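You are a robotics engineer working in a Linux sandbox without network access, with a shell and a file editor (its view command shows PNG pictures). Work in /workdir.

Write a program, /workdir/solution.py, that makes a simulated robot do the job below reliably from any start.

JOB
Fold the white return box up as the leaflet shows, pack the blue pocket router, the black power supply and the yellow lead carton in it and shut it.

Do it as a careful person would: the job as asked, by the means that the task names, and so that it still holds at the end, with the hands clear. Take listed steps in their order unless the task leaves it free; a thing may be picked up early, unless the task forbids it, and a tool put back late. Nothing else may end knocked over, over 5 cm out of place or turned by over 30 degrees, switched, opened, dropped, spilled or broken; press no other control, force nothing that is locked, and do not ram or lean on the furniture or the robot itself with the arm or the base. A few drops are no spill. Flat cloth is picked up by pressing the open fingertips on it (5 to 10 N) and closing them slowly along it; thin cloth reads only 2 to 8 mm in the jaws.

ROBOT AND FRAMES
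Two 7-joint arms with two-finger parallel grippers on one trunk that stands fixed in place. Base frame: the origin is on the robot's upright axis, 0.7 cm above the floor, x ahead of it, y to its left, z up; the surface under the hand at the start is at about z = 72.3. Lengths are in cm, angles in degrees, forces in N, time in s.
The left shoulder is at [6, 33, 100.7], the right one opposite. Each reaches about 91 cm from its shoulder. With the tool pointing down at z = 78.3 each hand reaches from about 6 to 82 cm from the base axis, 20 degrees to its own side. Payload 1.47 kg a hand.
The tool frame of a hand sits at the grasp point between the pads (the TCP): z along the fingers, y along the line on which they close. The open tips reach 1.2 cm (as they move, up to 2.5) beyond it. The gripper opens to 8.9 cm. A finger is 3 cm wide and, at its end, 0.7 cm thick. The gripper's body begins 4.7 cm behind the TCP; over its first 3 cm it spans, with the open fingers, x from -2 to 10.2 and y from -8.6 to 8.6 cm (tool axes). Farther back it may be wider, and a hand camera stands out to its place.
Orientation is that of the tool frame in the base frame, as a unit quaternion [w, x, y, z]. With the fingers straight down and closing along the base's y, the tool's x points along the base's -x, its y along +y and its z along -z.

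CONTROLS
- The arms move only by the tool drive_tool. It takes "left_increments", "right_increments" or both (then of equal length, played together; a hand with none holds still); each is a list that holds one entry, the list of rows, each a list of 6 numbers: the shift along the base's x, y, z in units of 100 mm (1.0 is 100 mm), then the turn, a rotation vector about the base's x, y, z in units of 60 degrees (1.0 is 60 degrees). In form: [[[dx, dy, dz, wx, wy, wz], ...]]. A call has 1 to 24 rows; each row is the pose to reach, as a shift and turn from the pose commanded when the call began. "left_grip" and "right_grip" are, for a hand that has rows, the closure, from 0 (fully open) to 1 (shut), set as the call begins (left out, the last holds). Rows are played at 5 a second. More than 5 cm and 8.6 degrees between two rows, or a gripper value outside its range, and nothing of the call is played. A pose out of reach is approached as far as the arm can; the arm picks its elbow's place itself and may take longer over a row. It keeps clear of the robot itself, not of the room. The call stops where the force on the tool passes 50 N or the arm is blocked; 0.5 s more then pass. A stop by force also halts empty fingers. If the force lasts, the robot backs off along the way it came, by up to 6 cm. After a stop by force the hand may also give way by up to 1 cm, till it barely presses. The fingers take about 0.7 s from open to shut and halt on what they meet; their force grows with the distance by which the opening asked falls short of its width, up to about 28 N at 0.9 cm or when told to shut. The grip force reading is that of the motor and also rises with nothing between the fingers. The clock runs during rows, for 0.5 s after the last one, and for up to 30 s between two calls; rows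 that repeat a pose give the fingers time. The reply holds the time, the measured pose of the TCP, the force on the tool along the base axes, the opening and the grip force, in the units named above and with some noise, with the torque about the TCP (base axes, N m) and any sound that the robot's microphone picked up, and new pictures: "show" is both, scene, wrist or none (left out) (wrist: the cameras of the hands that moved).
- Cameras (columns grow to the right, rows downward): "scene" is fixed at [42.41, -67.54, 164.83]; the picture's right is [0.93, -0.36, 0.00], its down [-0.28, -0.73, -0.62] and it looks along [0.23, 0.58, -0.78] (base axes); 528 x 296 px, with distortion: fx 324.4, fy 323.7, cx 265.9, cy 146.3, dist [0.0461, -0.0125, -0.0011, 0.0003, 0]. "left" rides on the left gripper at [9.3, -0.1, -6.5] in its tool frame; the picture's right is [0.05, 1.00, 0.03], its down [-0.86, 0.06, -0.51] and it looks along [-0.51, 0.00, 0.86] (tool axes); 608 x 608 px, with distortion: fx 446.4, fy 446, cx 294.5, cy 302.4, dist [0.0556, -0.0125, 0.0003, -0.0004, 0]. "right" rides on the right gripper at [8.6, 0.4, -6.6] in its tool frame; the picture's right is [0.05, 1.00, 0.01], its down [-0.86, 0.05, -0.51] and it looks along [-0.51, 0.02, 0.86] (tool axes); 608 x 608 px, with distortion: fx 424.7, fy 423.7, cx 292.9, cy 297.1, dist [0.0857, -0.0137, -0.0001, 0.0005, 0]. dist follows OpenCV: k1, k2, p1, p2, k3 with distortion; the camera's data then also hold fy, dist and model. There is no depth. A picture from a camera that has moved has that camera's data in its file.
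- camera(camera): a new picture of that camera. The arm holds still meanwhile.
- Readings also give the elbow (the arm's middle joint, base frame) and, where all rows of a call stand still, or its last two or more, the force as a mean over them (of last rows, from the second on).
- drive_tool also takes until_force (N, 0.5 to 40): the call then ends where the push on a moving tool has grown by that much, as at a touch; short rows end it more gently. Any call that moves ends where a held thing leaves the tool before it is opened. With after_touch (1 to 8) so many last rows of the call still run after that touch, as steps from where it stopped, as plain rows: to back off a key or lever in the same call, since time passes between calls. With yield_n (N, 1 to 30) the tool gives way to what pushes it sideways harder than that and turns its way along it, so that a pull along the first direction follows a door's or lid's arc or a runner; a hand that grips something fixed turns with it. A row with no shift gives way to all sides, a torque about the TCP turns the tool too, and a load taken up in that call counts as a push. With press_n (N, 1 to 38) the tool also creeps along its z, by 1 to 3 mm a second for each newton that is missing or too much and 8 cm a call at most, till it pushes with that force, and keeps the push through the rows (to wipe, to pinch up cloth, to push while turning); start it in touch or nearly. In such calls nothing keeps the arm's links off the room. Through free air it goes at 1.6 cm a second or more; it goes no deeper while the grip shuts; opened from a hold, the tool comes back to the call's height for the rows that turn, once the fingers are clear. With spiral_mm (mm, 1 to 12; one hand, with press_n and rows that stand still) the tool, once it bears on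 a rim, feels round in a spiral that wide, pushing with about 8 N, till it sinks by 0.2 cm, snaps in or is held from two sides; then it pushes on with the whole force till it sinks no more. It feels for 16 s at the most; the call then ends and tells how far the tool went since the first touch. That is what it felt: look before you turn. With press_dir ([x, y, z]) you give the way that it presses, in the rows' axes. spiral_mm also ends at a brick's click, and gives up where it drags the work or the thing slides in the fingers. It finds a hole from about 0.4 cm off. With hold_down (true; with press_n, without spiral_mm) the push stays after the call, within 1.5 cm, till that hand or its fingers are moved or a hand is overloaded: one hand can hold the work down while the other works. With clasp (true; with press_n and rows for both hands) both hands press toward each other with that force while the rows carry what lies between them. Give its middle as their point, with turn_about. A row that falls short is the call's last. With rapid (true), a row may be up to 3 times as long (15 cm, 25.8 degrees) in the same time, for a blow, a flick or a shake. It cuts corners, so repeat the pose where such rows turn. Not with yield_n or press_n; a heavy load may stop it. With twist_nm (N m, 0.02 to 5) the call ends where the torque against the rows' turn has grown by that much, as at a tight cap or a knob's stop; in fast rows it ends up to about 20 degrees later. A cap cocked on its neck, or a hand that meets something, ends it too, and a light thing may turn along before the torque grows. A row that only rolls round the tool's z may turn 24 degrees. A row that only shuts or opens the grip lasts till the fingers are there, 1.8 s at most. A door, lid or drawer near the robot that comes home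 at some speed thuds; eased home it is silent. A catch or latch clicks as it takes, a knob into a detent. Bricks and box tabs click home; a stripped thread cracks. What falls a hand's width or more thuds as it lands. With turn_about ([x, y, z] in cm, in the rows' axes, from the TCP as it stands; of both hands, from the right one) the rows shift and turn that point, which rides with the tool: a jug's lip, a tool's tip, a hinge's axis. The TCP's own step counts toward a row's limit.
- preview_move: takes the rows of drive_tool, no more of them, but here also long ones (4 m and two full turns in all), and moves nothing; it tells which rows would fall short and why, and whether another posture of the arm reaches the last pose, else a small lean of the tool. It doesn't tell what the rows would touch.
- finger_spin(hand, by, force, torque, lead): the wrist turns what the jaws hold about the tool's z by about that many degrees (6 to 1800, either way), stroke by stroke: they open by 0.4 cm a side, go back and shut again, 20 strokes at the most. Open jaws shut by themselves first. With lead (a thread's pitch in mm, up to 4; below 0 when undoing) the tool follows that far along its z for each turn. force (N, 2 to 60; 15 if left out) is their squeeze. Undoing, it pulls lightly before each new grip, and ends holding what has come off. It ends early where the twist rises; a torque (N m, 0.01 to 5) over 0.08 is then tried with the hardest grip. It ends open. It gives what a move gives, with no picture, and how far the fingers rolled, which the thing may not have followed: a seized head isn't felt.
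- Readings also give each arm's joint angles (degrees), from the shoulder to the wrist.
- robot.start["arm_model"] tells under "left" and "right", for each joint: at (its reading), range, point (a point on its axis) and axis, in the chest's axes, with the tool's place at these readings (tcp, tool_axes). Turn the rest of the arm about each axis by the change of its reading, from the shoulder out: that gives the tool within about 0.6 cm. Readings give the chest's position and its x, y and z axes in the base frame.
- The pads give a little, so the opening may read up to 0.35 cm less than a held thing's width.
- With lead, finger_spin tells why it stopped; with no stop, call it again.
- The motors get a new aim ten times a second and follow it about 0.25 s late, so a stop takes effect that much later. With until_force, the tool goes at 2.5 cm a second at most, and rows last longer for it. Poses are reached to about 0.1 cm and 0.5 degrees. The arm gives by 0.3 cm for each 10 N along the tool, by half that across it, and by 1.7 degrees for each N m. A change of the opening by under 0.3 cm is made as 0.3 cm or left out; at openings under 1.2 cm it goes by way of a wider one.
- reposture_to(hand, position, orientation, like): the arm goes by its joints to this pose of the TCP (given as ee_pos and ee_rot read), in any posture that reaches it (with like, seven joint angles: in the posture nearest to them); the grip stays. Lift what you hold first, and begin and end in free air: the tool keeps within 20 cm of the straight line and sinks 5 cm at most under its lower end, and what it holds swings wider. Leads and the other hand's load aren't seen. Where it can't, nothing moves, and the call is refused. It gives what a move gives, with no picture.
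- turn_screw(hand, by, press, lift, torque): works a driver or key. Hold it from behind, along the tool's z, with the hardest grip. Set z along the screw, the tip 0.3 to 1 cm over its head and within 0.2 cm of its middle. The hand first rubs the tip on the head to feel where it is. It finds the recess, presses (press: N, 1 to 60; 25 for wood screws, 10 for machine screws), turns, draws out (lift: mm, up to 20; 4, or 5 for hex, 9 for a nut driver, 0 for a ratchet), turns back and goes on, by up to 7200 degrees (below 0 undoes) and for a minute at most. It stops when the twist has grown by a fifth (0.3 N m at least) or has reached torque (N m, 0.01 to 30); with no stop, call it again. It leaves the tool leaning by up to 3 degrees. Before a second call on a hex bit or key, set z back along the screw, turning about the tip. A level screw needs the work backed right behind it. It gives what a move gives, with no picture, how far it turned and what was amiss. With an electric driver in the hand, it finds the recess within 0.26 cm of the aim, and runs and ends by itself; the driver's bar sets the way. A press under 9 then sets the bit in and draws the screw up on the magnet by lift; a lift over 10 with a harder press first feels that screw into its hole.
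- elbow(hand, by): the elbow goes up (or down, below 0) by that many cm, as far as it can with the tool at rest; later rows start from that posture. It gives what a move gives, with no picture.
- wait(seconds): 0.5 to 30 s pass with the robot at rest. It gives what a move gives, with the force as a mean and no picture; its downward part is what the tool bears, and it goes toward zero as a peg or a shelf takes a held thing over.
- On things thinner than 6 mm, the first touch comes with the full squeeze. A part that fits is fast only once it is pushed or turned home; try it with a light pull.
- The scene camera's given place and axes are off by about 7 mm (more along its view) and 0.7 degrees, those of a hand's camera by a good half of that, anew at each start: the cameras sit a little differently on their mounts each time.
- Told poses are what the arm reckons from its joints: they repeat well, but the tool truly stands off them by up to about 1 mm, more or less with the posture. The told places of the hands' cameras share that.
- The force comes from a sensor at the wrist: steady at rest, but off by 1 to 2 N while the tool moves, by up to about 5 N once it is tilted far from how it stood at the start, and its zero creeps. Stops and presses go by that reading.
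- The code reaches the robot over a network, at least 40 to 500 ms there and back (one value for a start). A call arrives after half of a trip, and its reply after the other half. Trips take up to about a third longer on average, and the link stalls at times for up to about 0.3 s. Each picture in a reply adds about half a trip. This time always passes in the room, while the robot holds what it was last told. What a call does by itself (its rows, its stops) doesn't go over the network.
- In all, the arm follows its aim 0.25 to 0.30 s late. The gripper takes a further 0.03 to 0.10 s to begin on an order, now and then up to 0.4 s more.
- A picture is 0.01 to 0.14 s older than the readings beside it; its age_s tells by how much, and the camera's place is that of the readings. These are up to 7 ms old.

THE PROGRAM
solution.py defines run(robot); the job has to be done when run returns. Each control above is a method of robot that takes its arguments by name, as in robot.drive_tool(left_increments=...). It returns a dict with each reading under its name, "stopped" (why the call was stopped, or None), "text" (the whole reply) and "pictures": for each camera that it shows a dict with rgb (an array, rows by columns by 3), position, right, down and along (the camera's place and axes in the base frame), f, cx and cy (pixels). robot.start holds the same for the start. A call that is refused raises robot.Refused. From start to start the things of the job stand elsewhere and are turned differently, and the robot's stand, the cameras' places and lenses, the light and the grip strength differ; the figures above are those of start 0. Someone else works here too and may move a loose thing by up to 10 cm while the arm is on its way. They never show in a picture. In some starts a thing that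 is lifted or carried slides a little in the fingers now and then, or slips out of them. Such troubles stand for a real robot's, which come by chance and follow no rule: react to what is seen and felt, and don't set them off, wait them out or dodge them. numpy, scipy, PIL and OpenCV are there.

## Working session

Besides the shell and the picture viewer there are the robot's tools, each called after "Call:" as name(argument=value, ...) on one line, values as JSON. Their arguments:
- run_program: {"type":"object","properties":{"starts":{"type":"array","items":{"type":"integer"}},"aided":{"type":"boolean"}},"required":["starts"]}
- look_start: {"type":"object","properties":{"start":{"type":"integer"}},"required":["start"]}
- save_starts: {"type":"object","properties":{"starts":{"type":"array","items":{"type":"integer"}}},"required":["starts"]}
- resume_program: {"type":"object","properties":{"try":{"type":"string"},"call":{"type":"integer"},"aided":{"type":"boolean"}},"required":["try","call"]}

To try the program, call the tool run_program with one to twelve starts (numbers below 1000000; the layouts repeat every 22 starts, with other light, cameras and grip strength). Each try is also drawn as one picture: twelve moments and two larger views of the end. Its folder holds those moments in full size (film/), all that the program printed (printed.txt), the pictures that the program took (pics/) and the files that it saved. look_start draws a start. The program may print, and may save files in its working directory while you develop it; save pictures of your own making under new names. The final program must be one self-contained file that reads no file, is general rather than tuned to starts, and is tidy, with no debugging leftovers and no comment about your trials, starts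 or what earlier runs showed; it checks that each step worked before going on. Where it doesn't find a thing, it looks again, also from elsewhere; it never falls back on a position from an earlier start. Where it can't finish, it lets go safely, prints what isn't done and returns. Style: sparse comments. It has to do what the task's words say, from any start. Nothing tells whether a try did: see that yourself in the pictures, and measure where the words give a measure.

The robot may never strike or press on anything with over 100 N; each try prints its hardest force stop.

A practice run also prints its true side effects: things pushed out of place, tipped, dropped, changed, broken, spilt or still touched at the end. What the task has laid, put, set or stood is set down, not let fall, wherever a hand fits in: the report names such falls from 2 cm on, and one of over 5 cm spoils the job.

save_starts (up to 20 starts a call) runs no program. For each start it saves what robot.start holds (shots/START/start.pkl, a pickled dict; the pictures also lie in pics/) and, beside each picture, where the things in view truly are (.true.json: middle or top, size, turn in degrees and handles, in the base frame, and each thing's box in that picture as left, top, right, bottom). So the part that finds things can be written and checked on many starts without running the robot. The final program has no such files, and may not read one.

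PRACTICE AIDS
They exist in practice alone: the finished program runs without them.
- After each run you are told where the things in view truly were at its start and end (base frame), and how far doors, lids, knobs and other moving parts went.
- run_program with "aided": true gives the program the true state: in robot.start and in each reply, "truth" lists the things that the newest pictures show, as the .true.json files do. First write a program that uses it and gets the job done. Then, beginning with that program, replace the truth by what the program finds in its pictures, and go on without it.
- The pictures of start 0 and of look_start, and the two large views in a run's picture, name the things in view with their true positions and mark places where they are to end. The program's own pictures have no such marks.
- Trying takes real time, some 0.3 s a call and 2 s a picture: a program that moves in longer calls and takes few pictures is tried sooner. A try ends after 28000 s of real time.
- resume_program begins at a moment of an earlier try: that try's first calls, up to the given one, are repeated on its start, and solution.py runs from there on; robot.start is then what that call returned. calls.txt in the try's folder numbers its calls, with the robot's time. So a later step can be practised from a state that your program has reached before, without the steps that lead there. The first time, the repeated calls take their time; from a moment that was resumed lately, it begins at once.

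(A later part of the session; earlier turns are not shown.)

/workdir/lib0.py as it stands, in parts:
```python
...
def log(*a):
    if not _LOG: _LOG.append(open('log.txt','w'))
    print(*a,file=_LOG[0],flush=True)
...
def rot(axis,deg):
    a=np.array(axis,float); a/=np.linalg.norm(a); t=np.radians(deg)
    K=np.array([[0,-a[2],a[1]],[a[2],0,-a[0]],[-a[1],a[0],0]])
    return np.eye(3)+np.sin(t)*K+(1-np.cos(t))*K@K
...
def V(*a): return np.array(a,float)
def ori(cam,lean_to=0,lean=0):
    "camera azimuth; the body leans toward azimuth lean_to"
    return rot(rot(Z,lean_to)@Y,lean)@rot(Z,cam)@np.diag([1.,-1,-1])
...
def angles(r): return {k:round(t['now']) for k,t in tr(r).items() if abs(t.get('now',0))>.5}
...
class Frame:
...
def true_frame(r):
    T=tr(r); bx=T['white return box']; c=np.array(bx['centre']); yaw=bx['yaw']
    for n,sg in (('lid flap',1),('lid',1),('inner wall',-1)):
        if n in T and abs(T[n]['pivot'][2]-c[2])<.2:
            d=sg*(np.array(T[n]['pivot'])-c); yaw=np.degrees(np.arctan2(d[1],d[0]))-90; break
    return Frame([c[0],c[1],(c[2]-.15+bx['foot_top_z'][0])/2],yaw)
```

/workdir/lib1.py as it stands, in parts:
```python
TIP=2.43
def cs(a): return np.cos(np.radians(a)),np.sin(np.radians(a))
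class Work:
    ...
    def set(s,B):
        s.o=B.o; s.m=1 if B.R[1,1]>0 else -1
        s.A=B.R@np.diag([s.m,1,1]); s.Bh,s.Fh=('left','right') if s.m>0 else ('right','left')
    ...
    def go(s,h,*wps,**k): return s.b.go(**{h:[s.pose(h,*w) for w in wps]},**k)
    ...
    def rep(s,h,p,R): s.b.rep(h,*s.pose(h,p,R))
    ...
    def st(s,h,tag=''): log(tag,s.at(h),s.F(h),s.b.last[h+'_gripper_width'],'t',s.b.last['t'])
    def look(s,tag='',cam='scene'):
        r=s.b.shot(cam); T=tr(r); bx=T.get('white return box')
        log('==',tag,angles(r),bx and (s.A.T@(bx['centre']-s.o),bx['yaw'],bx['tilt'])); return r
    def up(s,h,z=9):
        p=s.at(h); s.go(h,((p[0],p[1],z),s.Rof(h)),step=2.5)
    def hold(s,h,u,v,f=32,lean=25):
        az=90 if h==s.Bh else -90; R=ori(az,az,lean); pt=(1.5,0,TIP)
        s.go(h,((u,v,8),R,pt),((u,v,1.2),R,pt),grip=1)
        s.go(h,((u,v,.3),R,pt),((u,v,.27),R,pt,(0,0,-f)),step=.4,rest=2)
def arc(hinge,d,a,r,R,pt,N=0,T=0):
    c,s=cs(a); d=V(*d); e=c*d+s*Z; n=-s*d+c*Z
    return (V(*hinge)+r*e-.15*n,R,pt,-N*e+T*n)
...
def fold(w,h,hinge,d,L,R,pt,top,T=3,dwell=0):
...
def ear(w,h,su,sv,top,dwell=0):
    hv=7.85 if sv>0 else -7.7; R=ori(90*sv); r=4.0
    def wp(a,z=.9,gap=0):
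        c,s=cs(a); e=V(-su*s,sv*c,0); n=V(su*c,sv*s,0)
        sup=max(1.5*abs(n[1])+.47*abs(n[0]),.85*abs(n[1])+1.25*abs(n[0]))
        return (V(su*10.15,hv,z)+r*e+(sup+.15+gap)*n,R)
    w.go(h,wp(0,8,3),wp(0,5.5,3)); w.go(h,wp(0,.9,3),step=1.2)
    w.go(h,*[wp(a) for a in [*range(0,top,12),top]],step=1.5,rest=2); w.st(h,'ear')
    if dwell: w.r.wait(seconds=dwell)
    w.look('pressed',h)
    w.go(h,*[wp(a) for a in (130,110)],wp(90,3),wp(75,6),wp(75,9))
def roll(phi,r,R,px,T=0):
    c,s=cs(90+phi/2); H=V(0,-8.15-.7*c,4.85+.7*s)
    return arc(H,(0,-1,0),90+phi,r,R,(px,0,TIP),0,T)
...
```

```bash
/workdir/L
```

```text
runs/017_start7
edge [ 0.04 -19.57 0.04] [ -0.22 -11.68 1.61] 0.0 t 178.1
30 [ -0. -17.25 4.69] [ 0.1 -3.32 0.96] 0.0 t 182.2
== 30 {inner wall: -2, wall top: 4, L bk ear: 84, R bk ear: 81, L side: 74, R side: 74, L fr ear: 86, R fr ear: 81} (([0.01, 0.1 , 0.12]), 3.0, 0)
== rest {inner wall: -2, wall top: 4, L bk ear: 84, R bk ear: 81, L side: 74, R side: 74, L fr ear: 86, R fr ear: 81} (([0.01, 0.1 , 0.12]), 3.0, 0)
 [ 0.06 -17.93 0.68] [-0.16 -1.62 2.88] 0.0 t 188.9
== under {inner wall: -2, wall top: 4, L bk ear: 84, R bk ear: 81, L side: 74, R side: 74, R fr ear: 81, L fr ear: 86} (([0.01, 0.1 , 0.12]), 3.0, 0)
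 [ 0.03 -10.45 8. ] [ 0.07 0.16 -0.24] 0.0 t 192.9
== 85 {L bk ear: 84, R bk ear: 81, wall top: 4, L fr ear: 86, R fr ear: 81, inner wall: -2, L side: 74, R side: 74} (([0.01, 0.1 , 0.12]), 3.0, 0)
 [-0.06 -7.55 8.49] [ 0.18 0.08 -0.27] 0.0 t 195.3
== 30 {L bk ear: 84, R bk ear: 81, L fr ear: 86, R fr ear: 81, L side: 74, wall top: 4, R side: 74, inner wall: -2} (([0.01, 0.1 , 0.12]), 3.0, 0)
 [-0.14 -6.18 7.08] [ 0.24 0.1 -0.34] 0.0 t 197.5
== 60 {L bk ear: 84, R bk ear: 81, L fr ear: 86, R fr ear: 81, wall top: 4, L side: 74, R side: 74, inner wall: -2} (([0.01, 0.1 , 0.12]), 3.0, 0)
 [-0.17 -5.63 5.18] [ 0.26 -0.03 -0.27] 0.0 t 199.8
== 90 {L bk ear: 84, R bk ear: 81, L fr ear: 86, R fr ear: 81, wall top: 4, L side: 74, R side: 74, inner wall: -2} (([0.01, 0.1 , 0.12]), 3.0, 0)
 [-0.13 -3.2 3.16] [ 0.14 -0.02 -0.31] 0.0 t 202.7
== 120 {L bk ear: 84, R bk ear: 81, L fr ear: 86, R fr ear: 81, L side: 74, wall top: 4, R side: 74, inner wall: -2} (([0.01, 0.1 , 0.12]), 3.0, 0)
 [-0.07 -4.51 1.78] [ 0.21 -0.03 -0.21] 0.0 t 204.9
== 150 {L bk ear: 84, L fr ear: 86, R bk ear: 81, R fr ear: 81, wall top: 4, L side: 74, R side: 74, inner wall: -2} (([0.01, 0.1 , 0.12]), 3.0, 0)
 [-0.02 -5.6 1.35] [ 0.32 0.02 -0.33] 0.0 t 207.2
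== 170 {L fr ear: 86, L bk ear: 84, wall top: 4, R fr ear: 81, R bk ear: 81, inner wall: -2, L side: 74, R side: 74} (([0.01, 0.1 , 0.12]), 3.0, 0)
 [ 0.04 -6.21 1.31] [ 0.25 -0.17 -0.24] 0.0 t 209.2
== 180 {wall top: 4, L fr ear: 86, R fr ear: 81, L bk ear: 84, R bk ear: 81, inner wall: -2, L side: 74, R side: 74} (([0.01, 0.1 , 0.12]), 3.0, 0)
 [ 0.08 -6.77 1.33] [ 0.22 -0.11 -0.28] 0.0 t 211.2
== 190 {wall top: 4, L fr ear: 86, R fr ear: 81, L bk ear: 84, R bk ear: 81, inner wall: -2, L side: 74, R side: 74} (([0.01, 0.1 , 0.12]), 3.0, 0)
== free {L bk ear: 84, R bk ear: 81, L side: 74, R side: 74, L fr ear: 86, R fr ear: 81, wall top: 4, inner wall: -2} (([0.01, 0.1 , 0.12]), 3.0, 0)
== free {L bk ear: 84, R bk ear: 81, L side: 74, R side: 74, L fr ear: 86, R fr ear: 81, wall top: 4, inner wall: -2} (([0.01, 0.1 , 0.12]), 3.0, 0)
83 214.3 s camera
```

```bash
cd /workdir && python3 - <<'E'
s=open('lib1.py').read()
s=s.replace("""        log('==',tag,angles(r),bx and (s.A.T@(bx['centre']-s.o),bx['yaw'],bx['tilt'])); return r""","""        a={k:t['now'] for k,t in T.items() if 'now' in t}; old=s.__dict__.setdefault('ang',{})
        ch={k:round(v) for k,v in sorted(a.items()) if abs(v-old.get(k,0))>.7}; old.update({k:a[k] for k in ch})
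        log('==',tag,ch,bx and (s.A.T@(bx['centre']-s.o),bx['yaw'],bx['tilt'])); return r""")
open('lib1.py','w').write(s)
E
cat > exp.py <<'E'
def run(robot):
    w=Work(robot,Frame([55.4,-11.3,72.78],3)); F,B=w.Fh,w.Bh; h=F
    H=(0,-8.15,.15); d=V(0,-1,0); R=ori(-90,-90,1); pt=V(-1.5,0,TIP); e=V(0,-18.1,0)
    w.go(h,(e+.8*d+9*Z,R,pt),(e+.8*d+Z,R,pt),grip=1)
    w.go(h,(e+.6*d,R,pt,-Z),(e,R,pt,-Z),(e,R,pt,-9*d-.5*Z),step=.3,rest=2); w.st(h,'edge')
    for A in ((0,1,2,4),(7,10),(15,),(20,),(25,),(30,),(35,),(40,)):
        w.go(h,*[arc(H,d,a,9.95-.3*min(1,a/25)**2,R,pt,9,3.5*min(1,a/20)) for a in A],rest=2); w.st(h,A); w.look('',h)
    w.go(h,arc(H,d,22,10.3,R,pt),arc(H,d,3,10.6,R,pt),rest=1); w.look('rest',h)
E
cat lib0.py am.py lib1.py exp.py > solution.py
```

```text
(no output)
```

Call:
resume_program(try="016_start7", call=54, aided=true)

```text
start 7: the program ran to its end; ended at 197 s after 20 calls; force stops 0; side effects: return box is still touched; picture: runs/018_start7/film.png
truly, at the start (base frame, cm): white return box middle [55.1, -11.3, 72.9], turned 3.0 degrees; blue pocket router middle [51.0, -36.8, 73.8], turned 72.0 degrees; white return box inside top [55.1, -11.1, 73.1], turned 3.0 degrees; black power supply middle [58.2, 32.3, 73.9], turned -36.0 degrees; yellow lead carton middle [66.0, -35.7, 73.9], turned 14.0 degrees; white return box left lid wing middle [42.6, 8.9, 72.9], turned to 0.0 degrees (shut 90.0, open 0.0); white return box lid middle [54.1, 9.2, 72.9], turned to 0.0 degrees (shut 90.0, open 0.0); white return box left back ear middle [42.1, -1.5, 72.9], turned to 0.0 degrees (shut 90.0, open 0.0); white return box back wall middle [54.6, -0.8, 72.9], turned to -0.0 degrees (shut 90.0, open 0.0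); white return box lid flap middle [53.6, 18.7, 72.9], turned to 0.0 degrees (shut 90.0, open 0.0); white return box left side middle [42.6, -12.0, 72.9], turned to 0.0 degrees (shut 90.0, open 0.0); white return box right lid wing middle [65.6, 10.1, 72.9], turned to 0.0 degrees (shut 90.0, open 0.0); white return box right back ear middle [67.1, -0.2, 72.9], turned to 0.0 degrees (shut 90.0, open 0.0); white return box left front ear middle [43.2, -22.7, 72.9], turned to -0.0 degrees (shut 90.0, open 0.0); white return box inner wall middle [55.9, -27.1, 72.9], turned to 0.0 degrees (shut 90.0, open 0.0); white return box wall top middle [55.8, -24.5, 72.9], turned to -0.0 degrees (shut 90.0, open 0.0)
truly, at the end (base frame, cm): white return box middle [55.4, -11.2, 72.9], turned 3.0 degrees; blue pocket router middle [51.0, -36.8, 73.8], turned 72.0 degrees; white return box inside top [55.4, -11.0, 73.1], turned 3.0 degrees; yellow lead carton middle [66.0, -35.7, 73.9], turned 14.0 degrees; white return box inner wall middle [56.3, -27.0, 73.0], turned to -1.5 degrees (shut 90.0, open 0.0); white return box back wall middle [54.8, -0.6, 73.0], turned to 0.1 degrees (shut 90.0, open 0.0); white return box wall top middle [56.2, -24.3, 73.0], turned to 2.3 degrees (shut 90.0, open 0.0); white return box left back ear middle [46.7, -3.6, 75.9], turned to 84.4 degrees (shut 90.0, open 0.0); white return box right back ear middle [63.2, -2.4, 75.9], turned to 81.0 degrees (shut 90.0, open 0.0); white return box front wall middle [56.0, -21.7, 73.0], turned to 0.1 degrees (shut 90.0, open 0.0); white return box left side middle [44.6, -11.8, 75.2], turned to 74.4 degrees (shut 90.0, open 0.0); white return box right side middle [66.2, -10.5, 75.2], turned to 73.9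 degrees (shut 90.0, open 0.0); white return box right front ear middle [63.9, -18.9, 76.0], turned to 81.2 degrees (shut 90.0, open 0.0); white return box left front ear middle [47.9, -19.6, 76.0], turned to 85.6 degrees (shut 90.0, open 0.0); white return box lid middle [54.2, 9.3, 73.0], turned to -0.1 degrees (shut 90.0, open 0.0); white return box left lid wing middle [42.7, 9.0, 73.0], turned to -0.0 degrees (shut 90.0, open 0.0)
truly, parts that move: white return box left lid wing turns from 90 (shut) to 0 (open) degrees: 0 at the start, 0 to 0 on the way, -0 at the end; white return box lid turns from 90 (shut) to 0 (open) degrees: 0 at the start, -0.1 to 0 on the way, -0.1 at the end; white return box left back ear turns from 90 (shut) to 0 (open) degrees: 0 at the start, 0 to 84.4 on the way, 84.4 at the end; white return box back wall turns from 90 (shut) to 0 (open) degrees: -0 at the start, -0 to 0.1 on the way, 0.1 at the end; white return box lid flap turns from 90 (shut) to 0 (open) degrees: 0 at the start, 0 to 0 on the way, 0 at the end; white return box left side turns from 90 (shut) to 0 (open) degrees: 0 at the start, 0 to 74.4 on the way, 74.4 at the end; white return box right lid wing turns from 90 (shut) to 0 (open) degrees: 0 at the start, 0 to 0 on the way, 0 at the end; white return box right back ear turns from 90 (shut) to 0 (open) degrees: 0 at the start, 0 to 81 on the way, 81 at the end
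```

```bash
/workdir/L
```

```text
runs/018_start7
edge [ 0.1 -19.57 0.06] [-0.26 -9.68 3.52] 0.0 t 178.1
(0, 1, 2, 4) [ 0.07 -19.52 0.65] [ 1.03 -9.44 -0.26] 0.0 t 180.2
== {fr wall: 2, inner wall: 1, L bk ear: 84, L fr ear: 86, L side: 74, R bk ear: 81, R fr ear: 81, R side: 74, wall top: 1} (([0.01, 0.1 , 0.12]), 3.0, 0)
(7, 10) [ 0.05 -19.35 1.75] [ 1.2 -9.63 0.31] 0.0 t 182.4
== {fr wall: 5, inner wall: 4, wall top: 5} (([0.01, 0.1 , 0.12]), 3.0, 0)
(15,) [ 0.06 -19.1 2.58] [ 0.63 -9.33 1.15] 0.0 t 184.4
== {fr wall: 8, inner wall: 7, wall top: 8} (([0.01, 0.1 , 0.12]), 3.0, 0)
(20,) [ 0.05 -18.75 3.41] [ 0.62 -9.58 1.67] 0.0 t 186.4
== {fr wall: 9, inner wall: 11, wall top: 12} (([0.01, 0.1 , 0.12]), 3.0, 0)
(25,) [ 0.06 -18.33 4.16] [ 0.9 -9.58 2.29] 0.0 t 188.4
== {fr wall: 12, inner wall: 13, wall top: 14} (([0.01, 0.1 , 0.12]), 3.0, 0)
(30,) [ 0.07 -17.85 4.82] [ 0.18 -7.94 2.44] 0.0 t 190.4
== {fr wall: 13, inner wall: 14, wall top: 18} (([0.01, 0.1 , 0.12]), 3.0, 0)
(35,) [ -0.08 -16.88 5.35] [ 0.17 0.04 -0.29] 0.0 t 192.4
== {fr wall: 0, inner wall: -2, wall top: 2} (([0.01, 0.2 , 0.12]), 3.0, 0)
(40,) [ -0.09 -16.4 6.01] [ 0.14 0.02 -0.39] 0.0 t 194.3
== {} (([0.01, 0.1 , 0.12]), 3.0, 0)
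== rest {} (([0.01, 0.1 , 0.12]), 3.0, 0)
74 196.7 s camera
```

```bash
cd /workdir && python3 - <<'E'
s=open('lib1.py').read()
s=s[:s.index('def roll(')]+'''
def roll(a1,phi,r,R,pt,N=0,T=0):
    c,s=cs(a1+min(90,phi*.75)); c1,s1=cs(a1); H=V(0,-8.15-4.7*c1-.7*c,.15+4.7*s1+.7*s)
    return arc(H,(0,-1,0),a1+phi,r,R,pt,N,T)
def front_up(w,h):
    H=(0,-12.85,.15); d=V(0,-1,0); R=ori(-90,-90,1); pt=V(-1.5,0,TIP); e=V(0,-18.07,0)
    w.go(h,(e+.8*d+9*Z,R,pt),(e+.8*d+Z,R,pt),grip=1)
    w.go(h,(e+.6*d,R,pt,-Z),(e,R,pt,-Z),(e,R,pt,-12*d-.5*Z),step=.3,rest=2); w.st(h,'edge')
    for A in ((0,2,4,7,10,15,20,25,30),(35,40,45),(50,55,60)):
        w.go(h,*[arc(H,d,a,5.22,R,pt,12,4*min(1,a/30)) for a in A],rest=2); w.st(h,A[-1]); w.look('',h)
    w.go(h,arc(H,d,50,5.9,R,pt),arc(H,d,20,6.2,R,pt),rest=1); w.look('rest',h)
'''
open('lib1.py','w').write(s)
E
cat > exp.py <<'E'
def run(robot):
    w=Work(robot,Frame([55.4,-11.3,72.78],3)); F,B=w.Fh,w.Bh
    front_up(w,F)
    R=ori(-90,-90,12); p2=V(-1.5,0,TIP-1)
    w.go(F,roll(0,22,5.3,R,p2),roll(0,22,4.55,R,p2,3),roll(3,28,4.55,R,p2,3,1),roll(10,38,4.55,R,p2,3,2),step=.5,rest=2); w.st(F); w.look('under',F)
    w.go(F,*[roll(a,42,4.55,ori(-90,-90,12-(a-10)*.3),p2,2,2) for a in (20,30,40,48)],rest=2); w.st(F); w.look('48',F)
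    R=ori(-90); pt=V(-1.5,0,TIP)
    w.go(F,*[roll(a,42,3.55,R,pt,0,2) for a in (60,70,80,90)],rest=2); w.st(F); w.look('90',F)
    for ph in ([60],[75,90]):
        w.go(F,*[roll(90,p,3.5,R,pt,0,3) for p in ph],rest=2); w.st(F); w.look(ph[-1],F)
    R=ori(-90,90,4); pt=V(1.5,0,TIP)
    for ph in ([90,105,120],[135,150],[160,170],[180],[190]):
        w.go(F,*[roll(90,p,3.4,R,pt,0,5) for p in ph],rest=2,step=1); w.st(F); w.look(ph[-1],F)
    w.go(F,((0,-3,2),R),((0,-4,10),R)); w.look('free',F); w.look('free')
E
cat lib0.py am.py lib1.py exp.py > solution.py
```

```text
(no output)
```

Call:
resume_program(try="016_start7", call=54, aided=true)

```text
start 7: the program ran to its end; ended at 218 s after 33 calls; force stops 1, the hardest at 59 N; side effects: return box back is still touched; picture: runs/019_start7/film.png
truly, at the start (base frame, cm): white return box middle [55.1, -11.3, 72.9], turned 3.0 degrees; blue pocket router middle [51.0, -36.8, 73.8], turned 72.0 degrees; white return box inside top [55.1, -11.1, 73.1], turned 3.0 degrees; black power supply middle [58.2, 32.3, 73.9], turned -36.0 degrees; yellow lead carton middle [66.0, -35.7, 73.9], turned 14.0 degrees; white return box left lid wing middle [42.6, 8.9, 72.9], turned to 0.0 degrees (shut 90.0, open 0.0); white return box lid middle [54.1, 9.2, 72.9], turned to 0.0 degrees (shut 90.0, open 0.0); white return box left back ear middle [42.1, -1.5, 72.9], turned to 0.0 degrees (shut 90.0, open 0.0); white return box back wall middle [54.6, -0.8, 72.9], turned to -0.0 degrees (shut 90.0, open 0.0); white return box lid flap middle [53.6, 18.7, 72.9], turned to 0.0 degrees (shut 90.0, open 0.0); white return box left side middle [42.6, -12.0, 72.9], turned to 0.0 degrees (shut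 90.0, open 0.0); white return box right lid wing middle [65.6, 10.1, 72.9], turned to 0.0 degrees (shut 90.0, open 0.0); white return box right back ear middle [67.1, -0.2, 72.9], turned to 0.0 degrees (shut 90.0, open 0.0); white return box left front ear middle [43.2, -22.7, 72.9], turned to -0.0 degrees (shut 90.0, open 0.0); white return box inner wall middle [55.9, -27.1, 72.9], turned to 0.0 degrees (shut 90.0, open 0.0); white return box wall top middle [55.8, -24.5, 72.9], turned to -0.0 degrees (shut 90.0, open 0.0)
truly, at the end (base frame, cm): white return box middle [55.6, -14.0, 72.9], turned 3.0 degrees; blue pocket router middle [51.0, -36.8, 73.8], turned 72.0 degrees; white return box inside top [55.6, -13.8, 73.1], turned 3.0 degrees; black power supply middle [58.2, 32.3, 73.9], turned -36.0 degrees; yellow lead carton middle [66.0, -35.7, 73.9], turned 14.0 degrees; white return box back wall middle [55.0, -3.5, 73.0], turned to 0.0 degrees (shut 90.0, open 0.0); white return box left back ear middle [47.3, -6.4, 75.6], turned to 84.0 degrees (shut 90.0, open 0.0); white return box right back ear middle [63.1, -5.3, 75.6], turned to 80.6 degrees (shut 90.0, open 0.0); white return box inner wall middle [56.1, -23.1, 78.9], turned to 33.8 degrees (shut 90.0, open 0.0); white return box lid middle [54.5, 6.5, 73.0], turned to -0.0 degrees (shut 90.0, open 0.0); white return box wall top middle [56.2, -24.9, 77.0], turned to 51.9 degrees (shut 90.0, open 0.0); white return box left side middle [45.2, -14.6, 75.3], turned to 81.8 degrees (shut 90.0, open 0.0); white return box front wall middle [56.2, -23.6, 74.8], turned to 52.7 degrees (shut 90.0, open 0.0); white return box right side middle [66.1, -13.4, 75.3], turned to 81.9 degrees (shut 90.0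, open 0.0); white return box left front ear middle [48.5, -22.5, 75.7], turned to 85.7 degrees (shut 90.0, open 0.0); white return box right front ear middle [63.7, -21.8, 75.7], turned to 81.3 degrees (shut 90.0, open 0.0)
truly, parts that move: white return box left lid wing turns from 90 (shut) to 0 (open) degrees: 0 at the start, 0 to 0 on the way, 0 at the end; white return box lid turns from 90 (shut) to 0 (open) degrees: 0 at the start, -0.1 to 0 on the way, -0 at the end; white return box left back ear turns from 90 (shut) to 0 (open) degrees: 0 at the start, 0 to 84.4 on the way, 84 at the end; white return box back wall turns from 90 (shut) to 0 (open) degrees: -0 at the start, -0 to 0.1 on the way, 0 at the end; white return box lid flap turns from 90 (shut) to 0 (open) degrees: 0 at the start, 0 to 0 on the way, 0 at the end; white return box left side turns from 90 (shut) to 0 (open) degrees: 0 at the start, 0 to 89.3 on the way, 81.8 at the end; white return box right lid wing turns from 90 (shut) to 0 (open) degrees: 0 at the start, 0 to 0 on the way, 0 at the end; white return box right back ear turns from 90 (shut) to 0 (open) degrees: 0 at the start, 0 to 81 on the way, 80.6 at the end
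```

```bash
/workdir/L
```

```text
runs/019_start7
edge [ 0.08 -19.56 0.06] [ 0.22 -12.62 3.39] 0.0 t 178.0
30 [ 0.05 -18.98 2.65] [ 0.93 -14.37 2.89] 0.0 t 181.1
== {fr wall: 4, inner wall: 11, L bk ear: 84, L fr ear: 86, L side: 74, R bk ear: 81, R fr ear: 81, R side: 74, wall top: 12} (([0.01, 0.1 , 0.12]), 3.0, 0)
45 [ 0.04 -18. 3.69] [ 1.14 -11.33 5.1 ] 0.0 t 183.6
== {fr wall: 0, inner wall: 18, wall top: 29} (([0.01, 0.1 , 0.12]), 3.0, 0)
60 [ 0.03 -16.95 4.52] [ 1.18 -8.91 7.55] 0.0 t 186.0
== {inner wall: 19, wall top: 43} (([0.01, 0.1 , 0.12]), 3.0, 0)
== rest {inner wall: 5, wall top: 18} (([0.01, 0.1 , 0.12]), 3.0, 0)
 [ -0.04 -17.45 3.29] [ 0.27 -1.4 -1.11] 0.0 t 192.4
== under {fr wall: 10, inner wall: 11, wall top: 30} (([0.01, 0.1 , 0.12]), 3.0, 0)
 [ -0.05 -13. 7.78] [-0.7 -2.72 0.61] 0.0 t 195.0
== 48 {fr wall: 42, inner wall: 15, wall top: 37} (([0.01, 0.1 , 0.12]), 3.0, 0)
 [-0.01 -6.87 8.19] [ 0.39 -1.17 1.32] 0.0 t 197.6
== 90 {fr wall: 87, inner wall: 14, L fr ear: 94, R fr ear: 94, wall top: 35} (([0.01, 0.1 , 0.12]), 3.0, 0)
 [-0.05 -5.99 7.25] [ 0.44 -0.67 3.76] 0.0 t 199.6
== 60 {fr wall: 94, inner wall: 16, L fr ear: 106, L side: 76, R fr ear: 106, R side: 76, wall top: 39} (([0.01, 0.1 , 0.12]), 3.0, 0)
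 [-0.02 -5.4 5.72] [-4.34 -2.09 12.85] 0.0 t 201.9
== 90 {inner wall: 28, L fr ear: 114, L side: 81, R fr ear: 114, R side: 81, wall top: 53} (([0.01, 0.1 , 0.12]), 3.0, 0)
 [ 0.21 -3.12 4.99] [-12.99 -5.99 38.41] 0.0 t 205.3
== 120 {fr wall: 92, inner wall: 46, L fr ear: 115, L side: 84, R fr ear: 115, R side: 84, wall top: 47} (([0.01, 0.1 , 0.12]), 3.0, 0)
 ! {stopped: stopped in row 3 (R hand): the force on the tool passed its limit at 59 N (the readings are from after the, t: 207.1}
 [ 0.25 -3.14 4.95] [-2.05 -0.99 5.4 ] 0.0 t 207.1
== 150 {fr wall: 92, inner wall: 43, L fr ear: 105, R fr ear: 105, wall top: 51} (([0.01, 0.2 , 0.12]), 3.0, 0)
 [ 0.01 -5.51 1.19] [0.01 2.69 1.32] 0.0 t 210.1
== 170 {fr wall: 89, inner wall: 66, L fr ear: 90, L side: 89, R fr ear: 90, R side: 89, wall top: 92} (([ 0.04, -1.1 , 0.12]), 3.0, 0)
 [ 0.03 -6.14 1.14] [-0.34 2.43 0.97] 0.0 t 212.1
== 180 {inner wall: 63} (([-0. , -2. , 0.12]), 3.0, 0)
 [ 0.14 -6.79 1.29] [0.09 2.59 0.42] 0.0 t 214.1
== 190 {inner wall: 61, wall top: 91} (([ 0.06, -2.71, 0.12]), 3.0, 0)
== free {fr wall: 53, inner wall: 34, L fr ear: 86, L side: 82, R fr ear: 81, R side: 82, wall top: 52} (([ 0.06, -2.71, 0.12]), 3.0, 0)
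== free {} (([ 0.06, -2.71, 0.12]), 3.0, 0)
87 217.2 s camera
```

```bash
cd /workdir
cat > exp.py <<'E'
def run(robot):
    w=Work(robot,Frame([55.4,-11.3,72.78],3)); F,B=w.Fh,w.Bh
    front_up(w,F)
    R=ori(-90,-90,12); p2=V(-1.5,0,TIP-1)
    w.go(F,roll(0,22,5.3,R,p2),roll(0,22,4.55,R,p2,3),roll(3,28,4.55,R,p2,3,1),roll(10,38,4.55,R,p2,3,2),step=.5)
    w.go(F,*[roll(a,48,4.55,ori(-90,-90,12-(a-10)*.3),p2,2,2) for a in (20,30,40)])
    R=ori(-90); pt=V(-1.5,0,TIP)
    w.go(F,*[roll(a,50,3.55,R,pt,0,2) for a in (50,60,70,80,88)],rest=2); w.st(F); w.look('90',F)
    for ph in ([(88,65),(88,75)],[(84,85)],[(80,93)],[(78,102)]):
        w.go(F,*[roll(a,p,3.7,R,pt,0,3) for a,p in ph],rest=2); w.st(F); w.look(ph[-1],F)
    R=ori(-90,90,4); pt=V(1.5,0,TIP)
    for ph in ([(80,108)],[(84,120)],[(88,135),(90,150)],[(90,160),(90,170)],[(90,180)],[(90,190)]):
        w.go(F,*[roll(a,p,3.4,R,pt,0,4) for a,p in ph],rest=2,step=1); w.st(F); w.look(ph[-1],F)
    w.go(F,((0,-3,2),R),((0,-4,10),R)); w.look('free',F); w.look('free')
E
cat lib0.py am.py lib1.py exp.py > solution.py
```

```text
(no output)
```

Call:
resume_program(try="016_start7", call=54, aided=true)

```text
start 7: the program ran to its end; ended at 221 s after 37 calls; force stops 1, the hardest at 57 N; side effects: return box is still touched; return box back is still touched; picture: runs/020_start7/film.png
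truly, at the start (base frame, cm): white return box middle [55.1, -11.3, 72.9], turned 3.0 degrees; blue pocket router middle [51.0, -36.8, 73.8], turned 72.0 degrees; white return box inside top [55.1, -11.1, 73.1], turned 3.0 degrees; black power supply middle [58.2, 32.3, 73.9], turned -36.0 degrees; yellow lead carton middle [66.0, -35.7, 73.9], turned 14.0 degrees; white return box left lid wing middle [42.6, 8.9, 72.9], turned to 0.0 degrees (shut 90.0, open 0.0); white return box lid middle [54.1, 9.2, 72.9], turned to 0.0 degrees (shut 90.0, open 0.0); white return box left back ear middle [42.1, -1.5, 72.9], turned to 0.0 degrees (shut 90.0, open 0.0); white return box back wall middle [54.6, -0.8, 72.9], turned to -0.0 degrees (shut 90.0, open 0.0); white return box lid flap middle [53.6, 18.7, 72.9], turned to 0.0 degrees (shut 90.0, open 0.0); white return box left side middle [42.6, -12.0, 72.9], turned to 0.0 degrees (shut 90.0, open 0.0); white return box right lid wing middle [65.6, 10.1, 72.9], turned to 0.0 degrees (shut 90.0, open 0.0); white return box right back ear middle [67.1, -0.2, 72.9], turned to 0.0 degrees (shut 90.0, open 0.0); white return box left front ear middle [43.2, -22.7, 72.9], turned to -0.0 degrees (shut 90.0, open 0.0); white return box inner wall middle [55.9, -27.1, 72.9], turned to 0.0 degrees (shut 90.0, open 0.0); white return box wall top middle [55.8, -24.5, 72.9], turned to -0.0 degrees (shut 90.0, open 0.0)
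truly, at the end (base frame, cm): white return box middle [55.6, -14.0, 72.9], turned 3.0 degrees; blue pocket router middle [51.0, -36.8, 73.8], turned 72.0 degrees; white return box inside top [55.6, -13.8, 73.1], turned 3.0 degrees; black power supply middle [58.2, 32.3, 73.9], turned -36.0 degrees; yellow lead carton middle [66.0, -35.7, 73.9], turned 14.0 degrees; white return box back wall middle [55.0, -3.5, 72.9], turned to 0.0 degrees (shut 90.0, open 0.0); white return box left back ear middle [47.3, -6.3, 75.6], turned to 84.0 degrees (shut 90.0, open 0.0); white return box right back ear middle [63.0, -5.4, 75.6], turned to 80.6 degrees (shut 90.0, open 0.0); white return box inner wall middle [56.0, -23.0, 78.8], turned to 32.3 degrees (shut 90.0, open 0.0); white return box wall top middle [56.1, -24.9, 77.0], turned to 55.0 degrees (shut 90.0, open 0.0); white return box lid middle [54.5, 6.5, 72.9], turned to 0.0 degrees (shut 90.0, open 0.0); white return box left side middle [45.1, -14.5, 75.3], turned to 81.8 degrees (shut 90.0, open 0.0); white return box front wall middle [56.0, -23.6, 74.8], turned to 52.7 degrees (shut 90.0, open 0.0); white return box right side middle [66.0, -13.5, 75.3], turned to 81.9 degrees (shut 90.0, open 0.0); white return box left front ear middle [48.4, -22.4, 75.7], turned to 85.7 degrees (shut 90.0, open 0.0); white return box right front ear middle [63.6, -21.9, 75.7], turned to 81.3 degrees (shut 90.0, open 0.0)
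truly, parts that move: white return box left lid wing turns from 90 (shut) to 0 (open) degrees: 0 at the start, 0 to 0 on the way, 0 at the end; white return box lid turns from 90 (shut) to 0 (open) degrees: 0 at the start, -0.1 to 0 on the way, 0 at the end; white return box left back ear turns from 90 (shut) to 0 (open) degrees: 0 at the start, 0 to 84.4 on the way, 84 at the end; white return box back wall turns from 90 (shut) to 0 (open) degrees: -0 at the start, -0 to 0.1 on the way, 0 at the end; white return box lid flap turns from 90 (shut) to 0 (open) degrees: 0 at the start, 0 to 0 on the way, 0 at the end; white return box left side turns from 90 (shut) to 0 (open) degrees: 0 at the start, 0 to 90.1 on the way, 81.8 at the end; white return box right lid wing turns from 90 (shut) to 0 (open) degrees: 0 at the start, 0 to 0 on the way, 0 at the end; white return box right back ear turns from 90 (shut) to 0 (open) degrees: 0 at the start, 0 to 81 on the way, 80.6 at the end
```

```bash
/workdir/L
```

```text
runs/020_start7
edge [ 0.08 -19.56 0.06] [ 0.22 -12.62 3.39] 0.0 t 178.0
30 [ 0.06 -19. 2.59] [ 0.84 -14.77 2.86] 0.0 t 181.1
== {fr wall: 4, inner wall: 11, L bk ear: 84, L fr ear: 86, L side: 74, R bk ear: 81, R fr ear: 81, R side: 74, wall top: 12} (([0.01, 0.1 , 0.12]), 3.0, 0)
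45 [ 0.04 -18.05 3.63] [ 1.37 -11.01 4.8 ] 0.0 t 183.6
== {fr wall: 0, inner wall: 18, wall top: 28} (([0.01, 0.1 , 0.12]), 3.0, 0)
60 [ 0.03 -16.94 4.53] [ 1.68 -8.87 7.75] 0.0 t 186.0
== {inner wall: 19, wall top: 44} (([0.01, 0.1 , 0.12]), 3.0, 0)
== rest {inner wall: 5, wall top: 18} (([0.01, 0.1 , 0.12]), 3.0, 0)
 [ 0.03 -6.74 7.84] [ 0.49 -1.04 1.81] 0.0 t 195.8
== 90 {fr wall: 89, inner wall: 13, L fr ear: 97, R fr ear: 98, wall top: 36} (([0.01, 0.1 , 0.12]), 3.0, 0)
 [-0.03 -5.56 6.58] [-0.89 -0.23 5.49] 0.0 t 198.0
== (88, 75) {fr wall: 94, inner wall: 18, L fr ear: 110, L side: 78, R fr ear: 109, R side: 78, wall top: 48} (([0.01, 0.1 , 0.12]), 3.0, 0)
 [-0.01 -5.64 6.2 ] [0.18 1.29 5.83] 0.0 t 200.0
== (84, 85) {L fr ear: 110, L side: 79, R fr ear: 110, R side: 80, wall top: 53} (([0.01, 0.1 , 0.12]), 3.0, 0)
 [ 0.04 -5.82 5.98] [-0.15 1.95 7. ] 0.0 t 202.0
== (80, 93) {fr wall: 93, L fr ear: 111, L side: 80, R fr ear: 111, R side: 81, wall top: 56} (([0.01, 0.1 , 0.12]), 3.0, 0)
 [ 0.04 -5.83 5.5 ] [-0.36 2.69 8.26] 0.0 t 204.0
== (78, 102) {fr wall: 92, inner wall: 20, L side: 83, R side: 84, wall top: 64} (([0.01, 0.1 , 0.12]), 3.0, 0)
 [ 0.27 -3.7 5.1 ] [ 0.19 -6.23 13.47] 0.0 t 206.7
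== (80, 108) {inner wall: 33, L fr ear: 112, L side: 85, R side: 85, wall top: 59} (([0.01, 0.1 , 0.12]), 3.0, 0)
 [ 0.27 -3.68 4.92] [-7.56 -7.4 29.3 ] 0.0 t 208.9
== (84, 120) {L side: 86, R side: 86, wall top: 61} (([0.01, 0.1 , 0.12]), 3.0, 0)
 ! {stopped: stopped in row 4 (R hand): the force on the tool passed its limit at 57 N (the readings are from after the, t: 211.1}
 [ 0.36 -3.65 4.8 ] [-0.96 -1.15 3.7 ] 0.0 t 211.1
== (90, 150) {fr wall: 91, inner wall: 30, L fr ear: 94, L side: 87, R fr ear: 93, R side: 87, wall top: 67} (([0.01, 0.2 , 0.12]), 3.0, 0)
 [ 0.13 -5.13 1.45] [0.51 4.24 4.19] 0.0 t 213.9
== (90, 170) {fr wall: 89, inner wall: 62, L fr ear: 90, L side: 90, R fr ear: 90, R side: 90, wall top: 97} (([-0.03, -0.5 , 0.12]), 3.0, 0)
 [ 0.07 -5.87 1.25] [0.39 3.06 1.53] 0.0 t 215.9
== (90, 180) {} (([ 0.03, -1.4 , 0.12]), 3.0, 0)
 [ 0.13 -6.73 1.31] [0.12 1.9 1.04] 0.0 t 217.9
== (90, 190) {inner wall: 56, wall top: 96} (([ 0.06, -2.71, 0.12]), 3.0, 0)
== free {fr wall: 53, inner wall: 32, L fr ear: 86, L side: 82, R fr ear: 81, R side: 82, wall top: 55} (([ 0.06, -2.71, 0.12]), 3.0, 0)
== free {} (([ 0.06, -2.71, 0.12]), 3.0, 0)
91 221.1 s camera
```

```bash
cd /workdir && python3 - <<'E'
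s=open('lib1.py').read()
s=s.replace("def wp(a,z=.9,gap=0):","def wp(a,z=1.9,gap=0):").replace("w.go(h,wp(0,.9,3),step=1.2)","w.go(h,wp(0,1.9,3),step=1.2)")
s=s.replace("w.go(h,*[wp(a) for a in (130,110)],wp(90,3),wp(75,6),wp(75,9))","w.go(h,wp(135),wp(115,1.5),wp(95,1),wp(75,.7),wp(65,.7),wp(65,9))")
s=s.replace("""    for A in ((0,2,4,7,10,15,20,25,30),(35,40,45),(50,55,60)):
        w.go(h,*[arc(H,d,a,5.22,R,pt,12,4*min(1,a/30)) for a in A],rest=2); w.st(h,A[-1]); w.look('',h)
""","""    w.go(h,*[arc(H,d,a,5.22,R,pt,12,4*min(1,a/30)) for a in (0,2,4,7,*range(10,61,5))],rest=2); w.st(h,60)
""")
s+='''
def front(w,F):
    front_up(w,F)
    R=ori(-90,-90,12); p2=V(-1.5,0,TIP-1)
    w.go(F,roll(0,22,5.3,R,p2),roll(0,22,4.55,R,p2,3),roll(3,28,4.55,R,p2,3,1),roll(10,38,4.55,R,p2,3,2),step=.5)
    w.go(F,*[roll(a,48,4.55,ori(-90,-90,12-(a-10)*.3),p2,2,2) for a in (20,30,40)])
    R=ori(-90); pt=V(-1.5,0,TIP)
    w.go(F,*[roll(a,50,3.55,R,pt,0,2) for a in (50,60,70,80,86)],rest=2); w.st(F); w.look('90',F)
    for ph in ([(86,65),(86,75)],[(86,85),(86,95)]):
        w.go(F,*[roll(a,p,3.7,R,pt,0,3) for a,p in ph],rest=2); w.st(F); w.look(ph[-1],F)
    R=ori(-90,90,4); pt=V(1.5,0,TIP)
    for ph in ([(88,105),(90,120)],[(90,135),(90,150)],[(90,160),(90,170)],[(90,180)],[(90,186)]):
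        w.go(F,*[roll(a,p,3.4 if p>110 else 2.6,R,pt,0,4) for a,p in ph],rest=2,step=1); w.st(F); w.look(ph[-1],F)
    w.go(F,((0,-3,2),R),((0,-4,10),R)); w.look('free',F)
'''
open('lib1.py','w').write(s)
E
cat > exp.py <<'E'
def run(robot):
    w=Work(robot,true_frame(robot.start)); F,B=w.Fh,w.Bh
    w.rep(B,(0,22,22),ori(90,90,25)); w.rep(F,(5,-12,22),ori(-90))
    w.hold(B,0,5.5)
    for s in (1,-1):
        fold(w,F,(s*10.15,-1,.15),(s,0,0),4.7,rot(Y,s)@ori(-90),(0,s*.47,TIP),150,8,18); w.look('side')
    w.set(true_frame(w.look()))
    for s in (1,-1):
        ear(w,F,s,-1,158); w.look('ear')
    w.hold(F,0,-5); w.up(B)
    for s in (1,-1):
        ear(w,B,s,1,158); w.look('ear')
    w.hold(B,0,5.5,lean=30); w.up(F); w.set(true_frame(w.look())); log(w.o,w.A)
    front(w,F)
E
cat lib0.py am.py lib1.py exp.py > solution.py
```

```text
(no output)
```

Call:
run_program(starts=[7], aided=true)

```text
start 7: the program ran to its end; ended at 200 s after 81 calls; force stops 0; side effects: return box is still touched; picture: runs/021_start7/film.png
truly, at the start (base frame, cm): white return box middle [55.1, -11.3, 72.9], turned 3.0 degrees; blue pocket router middle [51.0, -36.8, 73.8], turned 72.0 degrees; white return box inside top [55.1, -11.1, 73.1], turned 3.0 degrees; black power supply middle [58.2, 32.3, 73.9], turned -36.0 degrees; yellow lead carton middle [66.0, -35.7, 73.9], turned 14.0 degrees; white return box left lid wing middle [42.6, 8.9, 72.9], turned to 0.0 degrees (shut 90.0, open 0.0); white return box lid middle [54.1, 9.2, 72.9], turned to 0.0 degrees (shut 90.0, open 0.0); white return box left back ear middle [42.1, -1.5, 72.9], turned to 0.0 degrees (shut 90.0, open 0.0); white return box back wall middle [54.6, -0.8, 72.9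], turned to -0.0 degrees (shut 90.0, open 0.0); white return box lid flap middle [53.6, 18.7, 72.9], turned to 0.0 degrees (shut 90.0, open 0.0); white return box left side middle [42.6, -12.0, 72.9], turned to 0.0 degrees (shut 90.0, open 0.0); white return box right lid wing middle [65.6, 10.1, 72.9], turned to 0.0 degrees (shut 90.0, open 0.0); white return box right back ear middle [67.1, -0.2, 72.9], turned to 0.0 degrees (shut 90.0, open 0.0); white return box left front ear middle [43.2, -22.7, 72.9], turned to -0.0 degrees (shut 90.0, open 0.0); white return box inner wall middle [55.9, -27.1, 72.9], turned to 0.0 degrees (shut 90.0, open 0.0); white return box wall top middle [55.8, -24.5, 72.9], turned to -0.0 degrees (shut 90.0, open 0.0)
truly, at the end (base frame, cm): white return box middle [54.9, -10.8, 72.9], turned 1.0 degrees; blue pocket router middle [51.0, -36.8, 73.8], turned 72.0 degrees; white return box inside top [54.9, -10.7, 73.1], turned 1.0 degrees; black power supply middle [58.2, 32.3, 73.9], turned -36.0 degrees; yellow lead carton middle [66.0, -35.7, 73.9], turned 14.0 degrees; white return box back wall middle [54.8, -0.3, 73.0], turned to 0.0 degrees (shut 90.0, open 0.0); white return box right back ear middle [62.4, -2.6, 75.4], turned to 83.8 degrees (shut 90.0, open 0.0); white return box left back ear middle [47.2, -2.8, 75.4], turned to 83.7 degrees (shut 90.0, open 0.0); white return box inner wall middle [55.0, -20.0, 78.5], turned to 69.1 degrees (shut 90.0, open 0.0); white return box wall top middle [55.1, -22.0, 77.0], turned to 29.1 degrees (shut 90.0, open 0.0); white return box right side middle [65.2, -10.7, 75.3], turned to 87.4 degrees (shut 90.0, open 0.0); white return box left side middle [44.6, -11.0, 75.3],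 turned to 86.8 degrees (shut 90.0, open 0.0); white return box front wall middle [55.0, -20.5, 74.8], turned to 51.5 degrees (shut 90.0, open 0.0); white return box left front ear middle [47.6, -19.0, 75.5], turned to 84.8 degrees (shut 90.0, open 0.0); white return box right front ear middle [62.4, -18.8, 75.4], turned to 85.6 degrees (shut 90.0, open 0.0); white return box lid middle [54.7, 9.7, 73.0], turned to -0.1 degrees (shut 90.0, open 0.0)
truly, parts that move: white return box left lid wing turns from 90 (shut) to 0 (open) degrees: 0 at the start, 0 to 0 on the way, 0 at the end; white return box lid turns from 90 (shut) to 0 (open) degrees: 0 at the start, -0.2 to 0 on the way, -0.1 at the end; white return box left back ear turns from 90 (shut) to 0 (open) degrees: 0 at the start, -25.5 to 154.9 on the way, 83.7 at the end; white return box back wall turns from 90 (shut) to 0 (open) degrees: -0 at the start, -0 to 0.1 on the way, 0 at the end; white return box lid flap turns from 90 (shut) to 0 (open) degrees: 0 at the start, 0 to 0 on the way, 0 at the end; white return box left side turns from 90 (shut) to 0 (open) degrees: 0 at the start, 0 to 145.2 on the way, 86.8 at the end; white return box right lid wing turns from 90 (shut) to 0 (open) degrees: 0 at the start, 0 to 0 on the way, 0 at the end; white return box right back ear turns from 90 (shut) to 0 (open) degrees: 0 at the start, -26.9 to 155.8 on the way, 83.8 at the end
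```

```bash
/workdir/L
```

```text
runs/021_start7
rep L [ 15.42 4.86 -0.03 114.83 29.08 55.68 92.58] 2.1171987173628182e-06 [18.2, 4.9, -2.8, 114.8, 29.2, 55.6, 92.5] [ 0.06 -0.02 0. ] {t: 5.6}
rep R [10.32 16.37 0. 95.27 -0. 68.36 97.47] 0.0012601114750044864 [13.4, 16.6, -3.5, 95.1, 1.1, 68.5, 96.7] [-0. -0. -0.05] {t: 11.5}
edge [15.35 -1.06 0.16] [12.36 -0.44 0.28] 0.0 t 24.0
30 [14.61 -1.1 2.4 ] [10.88 -1.27 0.91] 0.0 t 27.1
90 [10.72 -0.9 4.3 ] [3.41 1.02 0.46] 0.0 t 31.9
top [ 7.47 -0.91 2.69] [ 3.49 -0. 11.48] 0.0 t 34.4
== pressed {R bk ear: -27, R fr ear: -27, R side: 146} (([-0.1 , 0. , 0.12]), 3.0, 0)
== side {R bk ear: -12, R fr ear: -12, R side: 87} (([-0.1 , 0. , 0.12]), 3.0, 0)
edge [-15.31 -1.11 -0. ] [-12.33 -1.24 -0.34] 0.0 t 63.2
30 [-14.47 -1.11 2.56] [-11.23 -2.52 1.73] 0.0 t 66.3
90 [-10.56 -0.97 4.35] [-3.18 0.48 -0.08] 0.0 t 71.3
top [-7.08 -0.9 2.62] [-5.13 -0.19 11.82] 0.0 t 73.9
== pressed {L bk ear: -26, L fr ear: -26, L side: 145} (([0.3 , 0.08, 0.12]), 3.0, 0)
== side {L bk ear: -11, L fr ear: -11, L side: 87} (([ 0.3 , -0.01, 0.12]), 3.0, 0)
== {} (([ 0.3 , -0.01, 0.12]), 3.0, 0)
ear [ 7.17 -4.62 1.98] [-0.01 -0.54 -0.2 ] 0.0 t 105.6
== pressed {inner wall: 1, R fr ear: 159, R side: 75} (([-0.66, 0.74, 0.12]), 1.0, 0)
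== ear {R fr ear: 86} (([-0.56, 0.74, 0.12]), 1.0, 0)
ear [-7.06 -4.65 1.96] [ 0.8 -0.5 -0.07] 0.0 t 117.5
== pressed {L fr ear: 142} (([-0.57, 0.54, 0.12]), 1.0, 0)
== ear {L fr ear: 76, L side: 86} (([-0.47, 0.53, 0.12]), 1.0, 0)
ear [7.08 4.77 1.89] [-0.56 0.11 0.07] 0.0 t 137.4
== pressed {R bk ear: 156, R side: 80} (([-0.47, 0.53, 0.12]), 1.0, 0)
== ear {R bk ear: 84} (([-0.47, 0.53, 0.12]), 1.0, 0)
ear [-7.17 4.74 1.93] [ 0.45 0.3 -0.28] 0.0 t 149.5
== pressed {L bk ear: 155, L side: 82} (([-0.47, 0.53, 0.12]), 1.0, 0)
== ear {L bk ear: 84} (([-0.47, 0.53, 0.12]), 1.0, 0)
== {} (([-0.47, 0.53, 0.12]), 1.0, 0)
[ 54.9 -10.8 72.78] [[ 1. -0.01 0. ]
 [ 0.01 1. 0. ]
 [ 0. 0. 1. ]]
edge [ 0.07 -19.64 0.06] [ 0.54 -13.59 1.73] 0.0 t 167.7
60 [ -0.28 -16.57 4.03] [ 0.07 -3.98 1.29] 0.0 t 172.0
== rest {wall top: 22} (([0. , 0. , 0.12]), 1.0, 0)
 [-0.02 -7.06 7.98] [ 0.65 -1.31 1.27] 0.0 t 181.3
== 90 {fr wall: 87, inner wall: 9, L fr ear: 92, L side: 79, R fr ear: 91, wall top: 40} (([0. , 0. , 0.12]), 1.0, 0)
 [-0.02 -5.86 6.76] [-0.7 -1.44 6.41] 0.0 t 183.5
== (86, 75) {fr wall: 92, inner wall: 25, L fr ear: 98, L side: 80, R fr ear: 98, wall top: 42} (([0. , 0. , 0.12]), 1.0, 0)
 [-0.01 -5.58 5.48] [-1.85 -1.33 8.33] 0.0 t 185.7
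== (86, 95) {inner wall: 44, L side: 82, R side: 82, wall top: 44} (([0. , 0. , 0.12]), 1.0, 0)
 [-0.13 -2.92 3.05] [-0.13 1. 3.51] 0.0 t 188.5
== (90, 120) {fr wall: 90, inner wall: 78, L fr ear: 92, L side: 85, R fr ear: 92, R side: 85, wall top: 48} (([0. , 0. , 0.12]), 1.0, 0)
 [-0.11 -3.91 2.07] [-1.9 4.7 7.55] 0.0 t 190.9
== (90, 150) {fr wall: 88, inner wall: 100, L fr ear: 89, L side: 86, R fr ear: 89, R side: 86} (([0. , 0. , 0.12]), 1.0, 0)
 [-0.07 -4.77 1.49] [-0.18 8.86 2.3 ] 0.0 t 193.2
== (90, 170) {fr wall: 89, inner wall: 111, L side: 87, R side: 87, wall top: 51} (([0. , 0. , 0.12]), 1.0, 0)
 [-0.11 -5.6 1.22] [ 1.42 5.82 -1.88] 0.0 t 195.2
== (90, 180) {fr wall: 90, inner wall: 120, L side: 88, R side: 88, wall top: 53} (([0. , 0. , 0.12]), 1.0, 0)
 [-0.14 -5.82 1.22] [ 1.37 6.74 -2.64] 0.0 t 197.3
== (90, 186) {inner wall: 122, wall top: 55} (([0. , 0. , 0.12]), 1.0, 0)
== free {fr wall: 52, inner wall: 69, L fr ear: 85, L side: 87, R fr ear: 86, wall top: 29} (([0. , 0. , 0.12]), 1.0, 0)
81 199.8 s camera
```

```bash
cd /workdir && sed -n 52,66p runs/021_start7/calls.txt; python3 - <<'E'
s=open('lib1.py').read()
s=s[:s.index('def front(w,F)')]+'''
def front(w,F):
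    front_up(w,F)
    R=ori(-90,-90,12); p2=V(-1.5,0,TIP-1)
    w.go(F,roll(0,22,5.3,R,p2),roll(0,22,4.55,R,p2,3),roll(3,28,4.55,R,p2,3,1),roll(10,38,4.55,R,p2,3,2),step=.5)
    w.go(F,*[roll(a,48,4.55,ori(-90,-90,12-(a-10)*.3),p2,2,2) for a in (20,30,40)])
    R=ori(-90); pt=V(-1.5,0,TIP)
    w.go(F,*[roll(a,50,3.55,R,pt,0,2) for a in (50,60,70,80,86)],rest=2); w.st(F); w.look('90',F)
    front2(w,F)
def front2(w,F):
    R=ori(-90); pt=V(-1.5,0,TIP)
    for ph in ([(50,2.5,3),(50,1.4,4)],[(60,1.2,7),(70,1.2,9)],[(80,1.2,10),(90,1.2,14)]):
        w.go(F,*[roll(89,p,r,R,pt,0,T) for p,r,T in ph],rest=2,step=.5); w.st(F); w.look(ph[-1],F)
    w.go(F,((0,-6.25,5),R,pt,(0,0,-18)),rest=2); w.st(F); w.look('top',F)
    R=ori(-90,90,4); pt=V(1.5,0,TIP)
    w.go(F,roll(90,80,0,R,pt),roll(90,85,2,R,pt))
    for ph in ([(90,105),(90,120)],[(90,135),(90,150)],[(90,160),(90,170)],[(90,180)],[(90,186)]):
        w.go(F,*[roll(a,p,3.4 if p>110 else 2.6,R,pt,0,4) for a,p in ph],rest=2,step=1); w.st(F); w.look(ph[-1],F)
    w.go(F,((0,-3,2),R),((0,-4,10),R)); w.look('free',F)
'''
open('lib1.py','w').write(s)
E
cat > exp.py <<'E'
def run(robot):
    w=Work(robot,Frame([54.9,-10.8,72.78],.7)); F,B=w.Fh,w.Bh
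    front2(w,F)
E
cat lib0.py am.py lib1.py exp.py > solution.py
```

```text
52 152.8 s camera
53 155.3 s drive_tool
54 158.8 s drive_tool
55 161.5 s drive_tool
56 161.9 s camera
57 164.2 s drive_tool
58 167.7 s drive_tool
59 172.0 s drive_tool
60 173.5 s drive_tool
61 173.8 s camera
62 177.5 s drive_tool
63 179.0 s drive_tool
64 181.3 s drive_tool
65 181.6 s camera
66 183.5 s drive_tool
```

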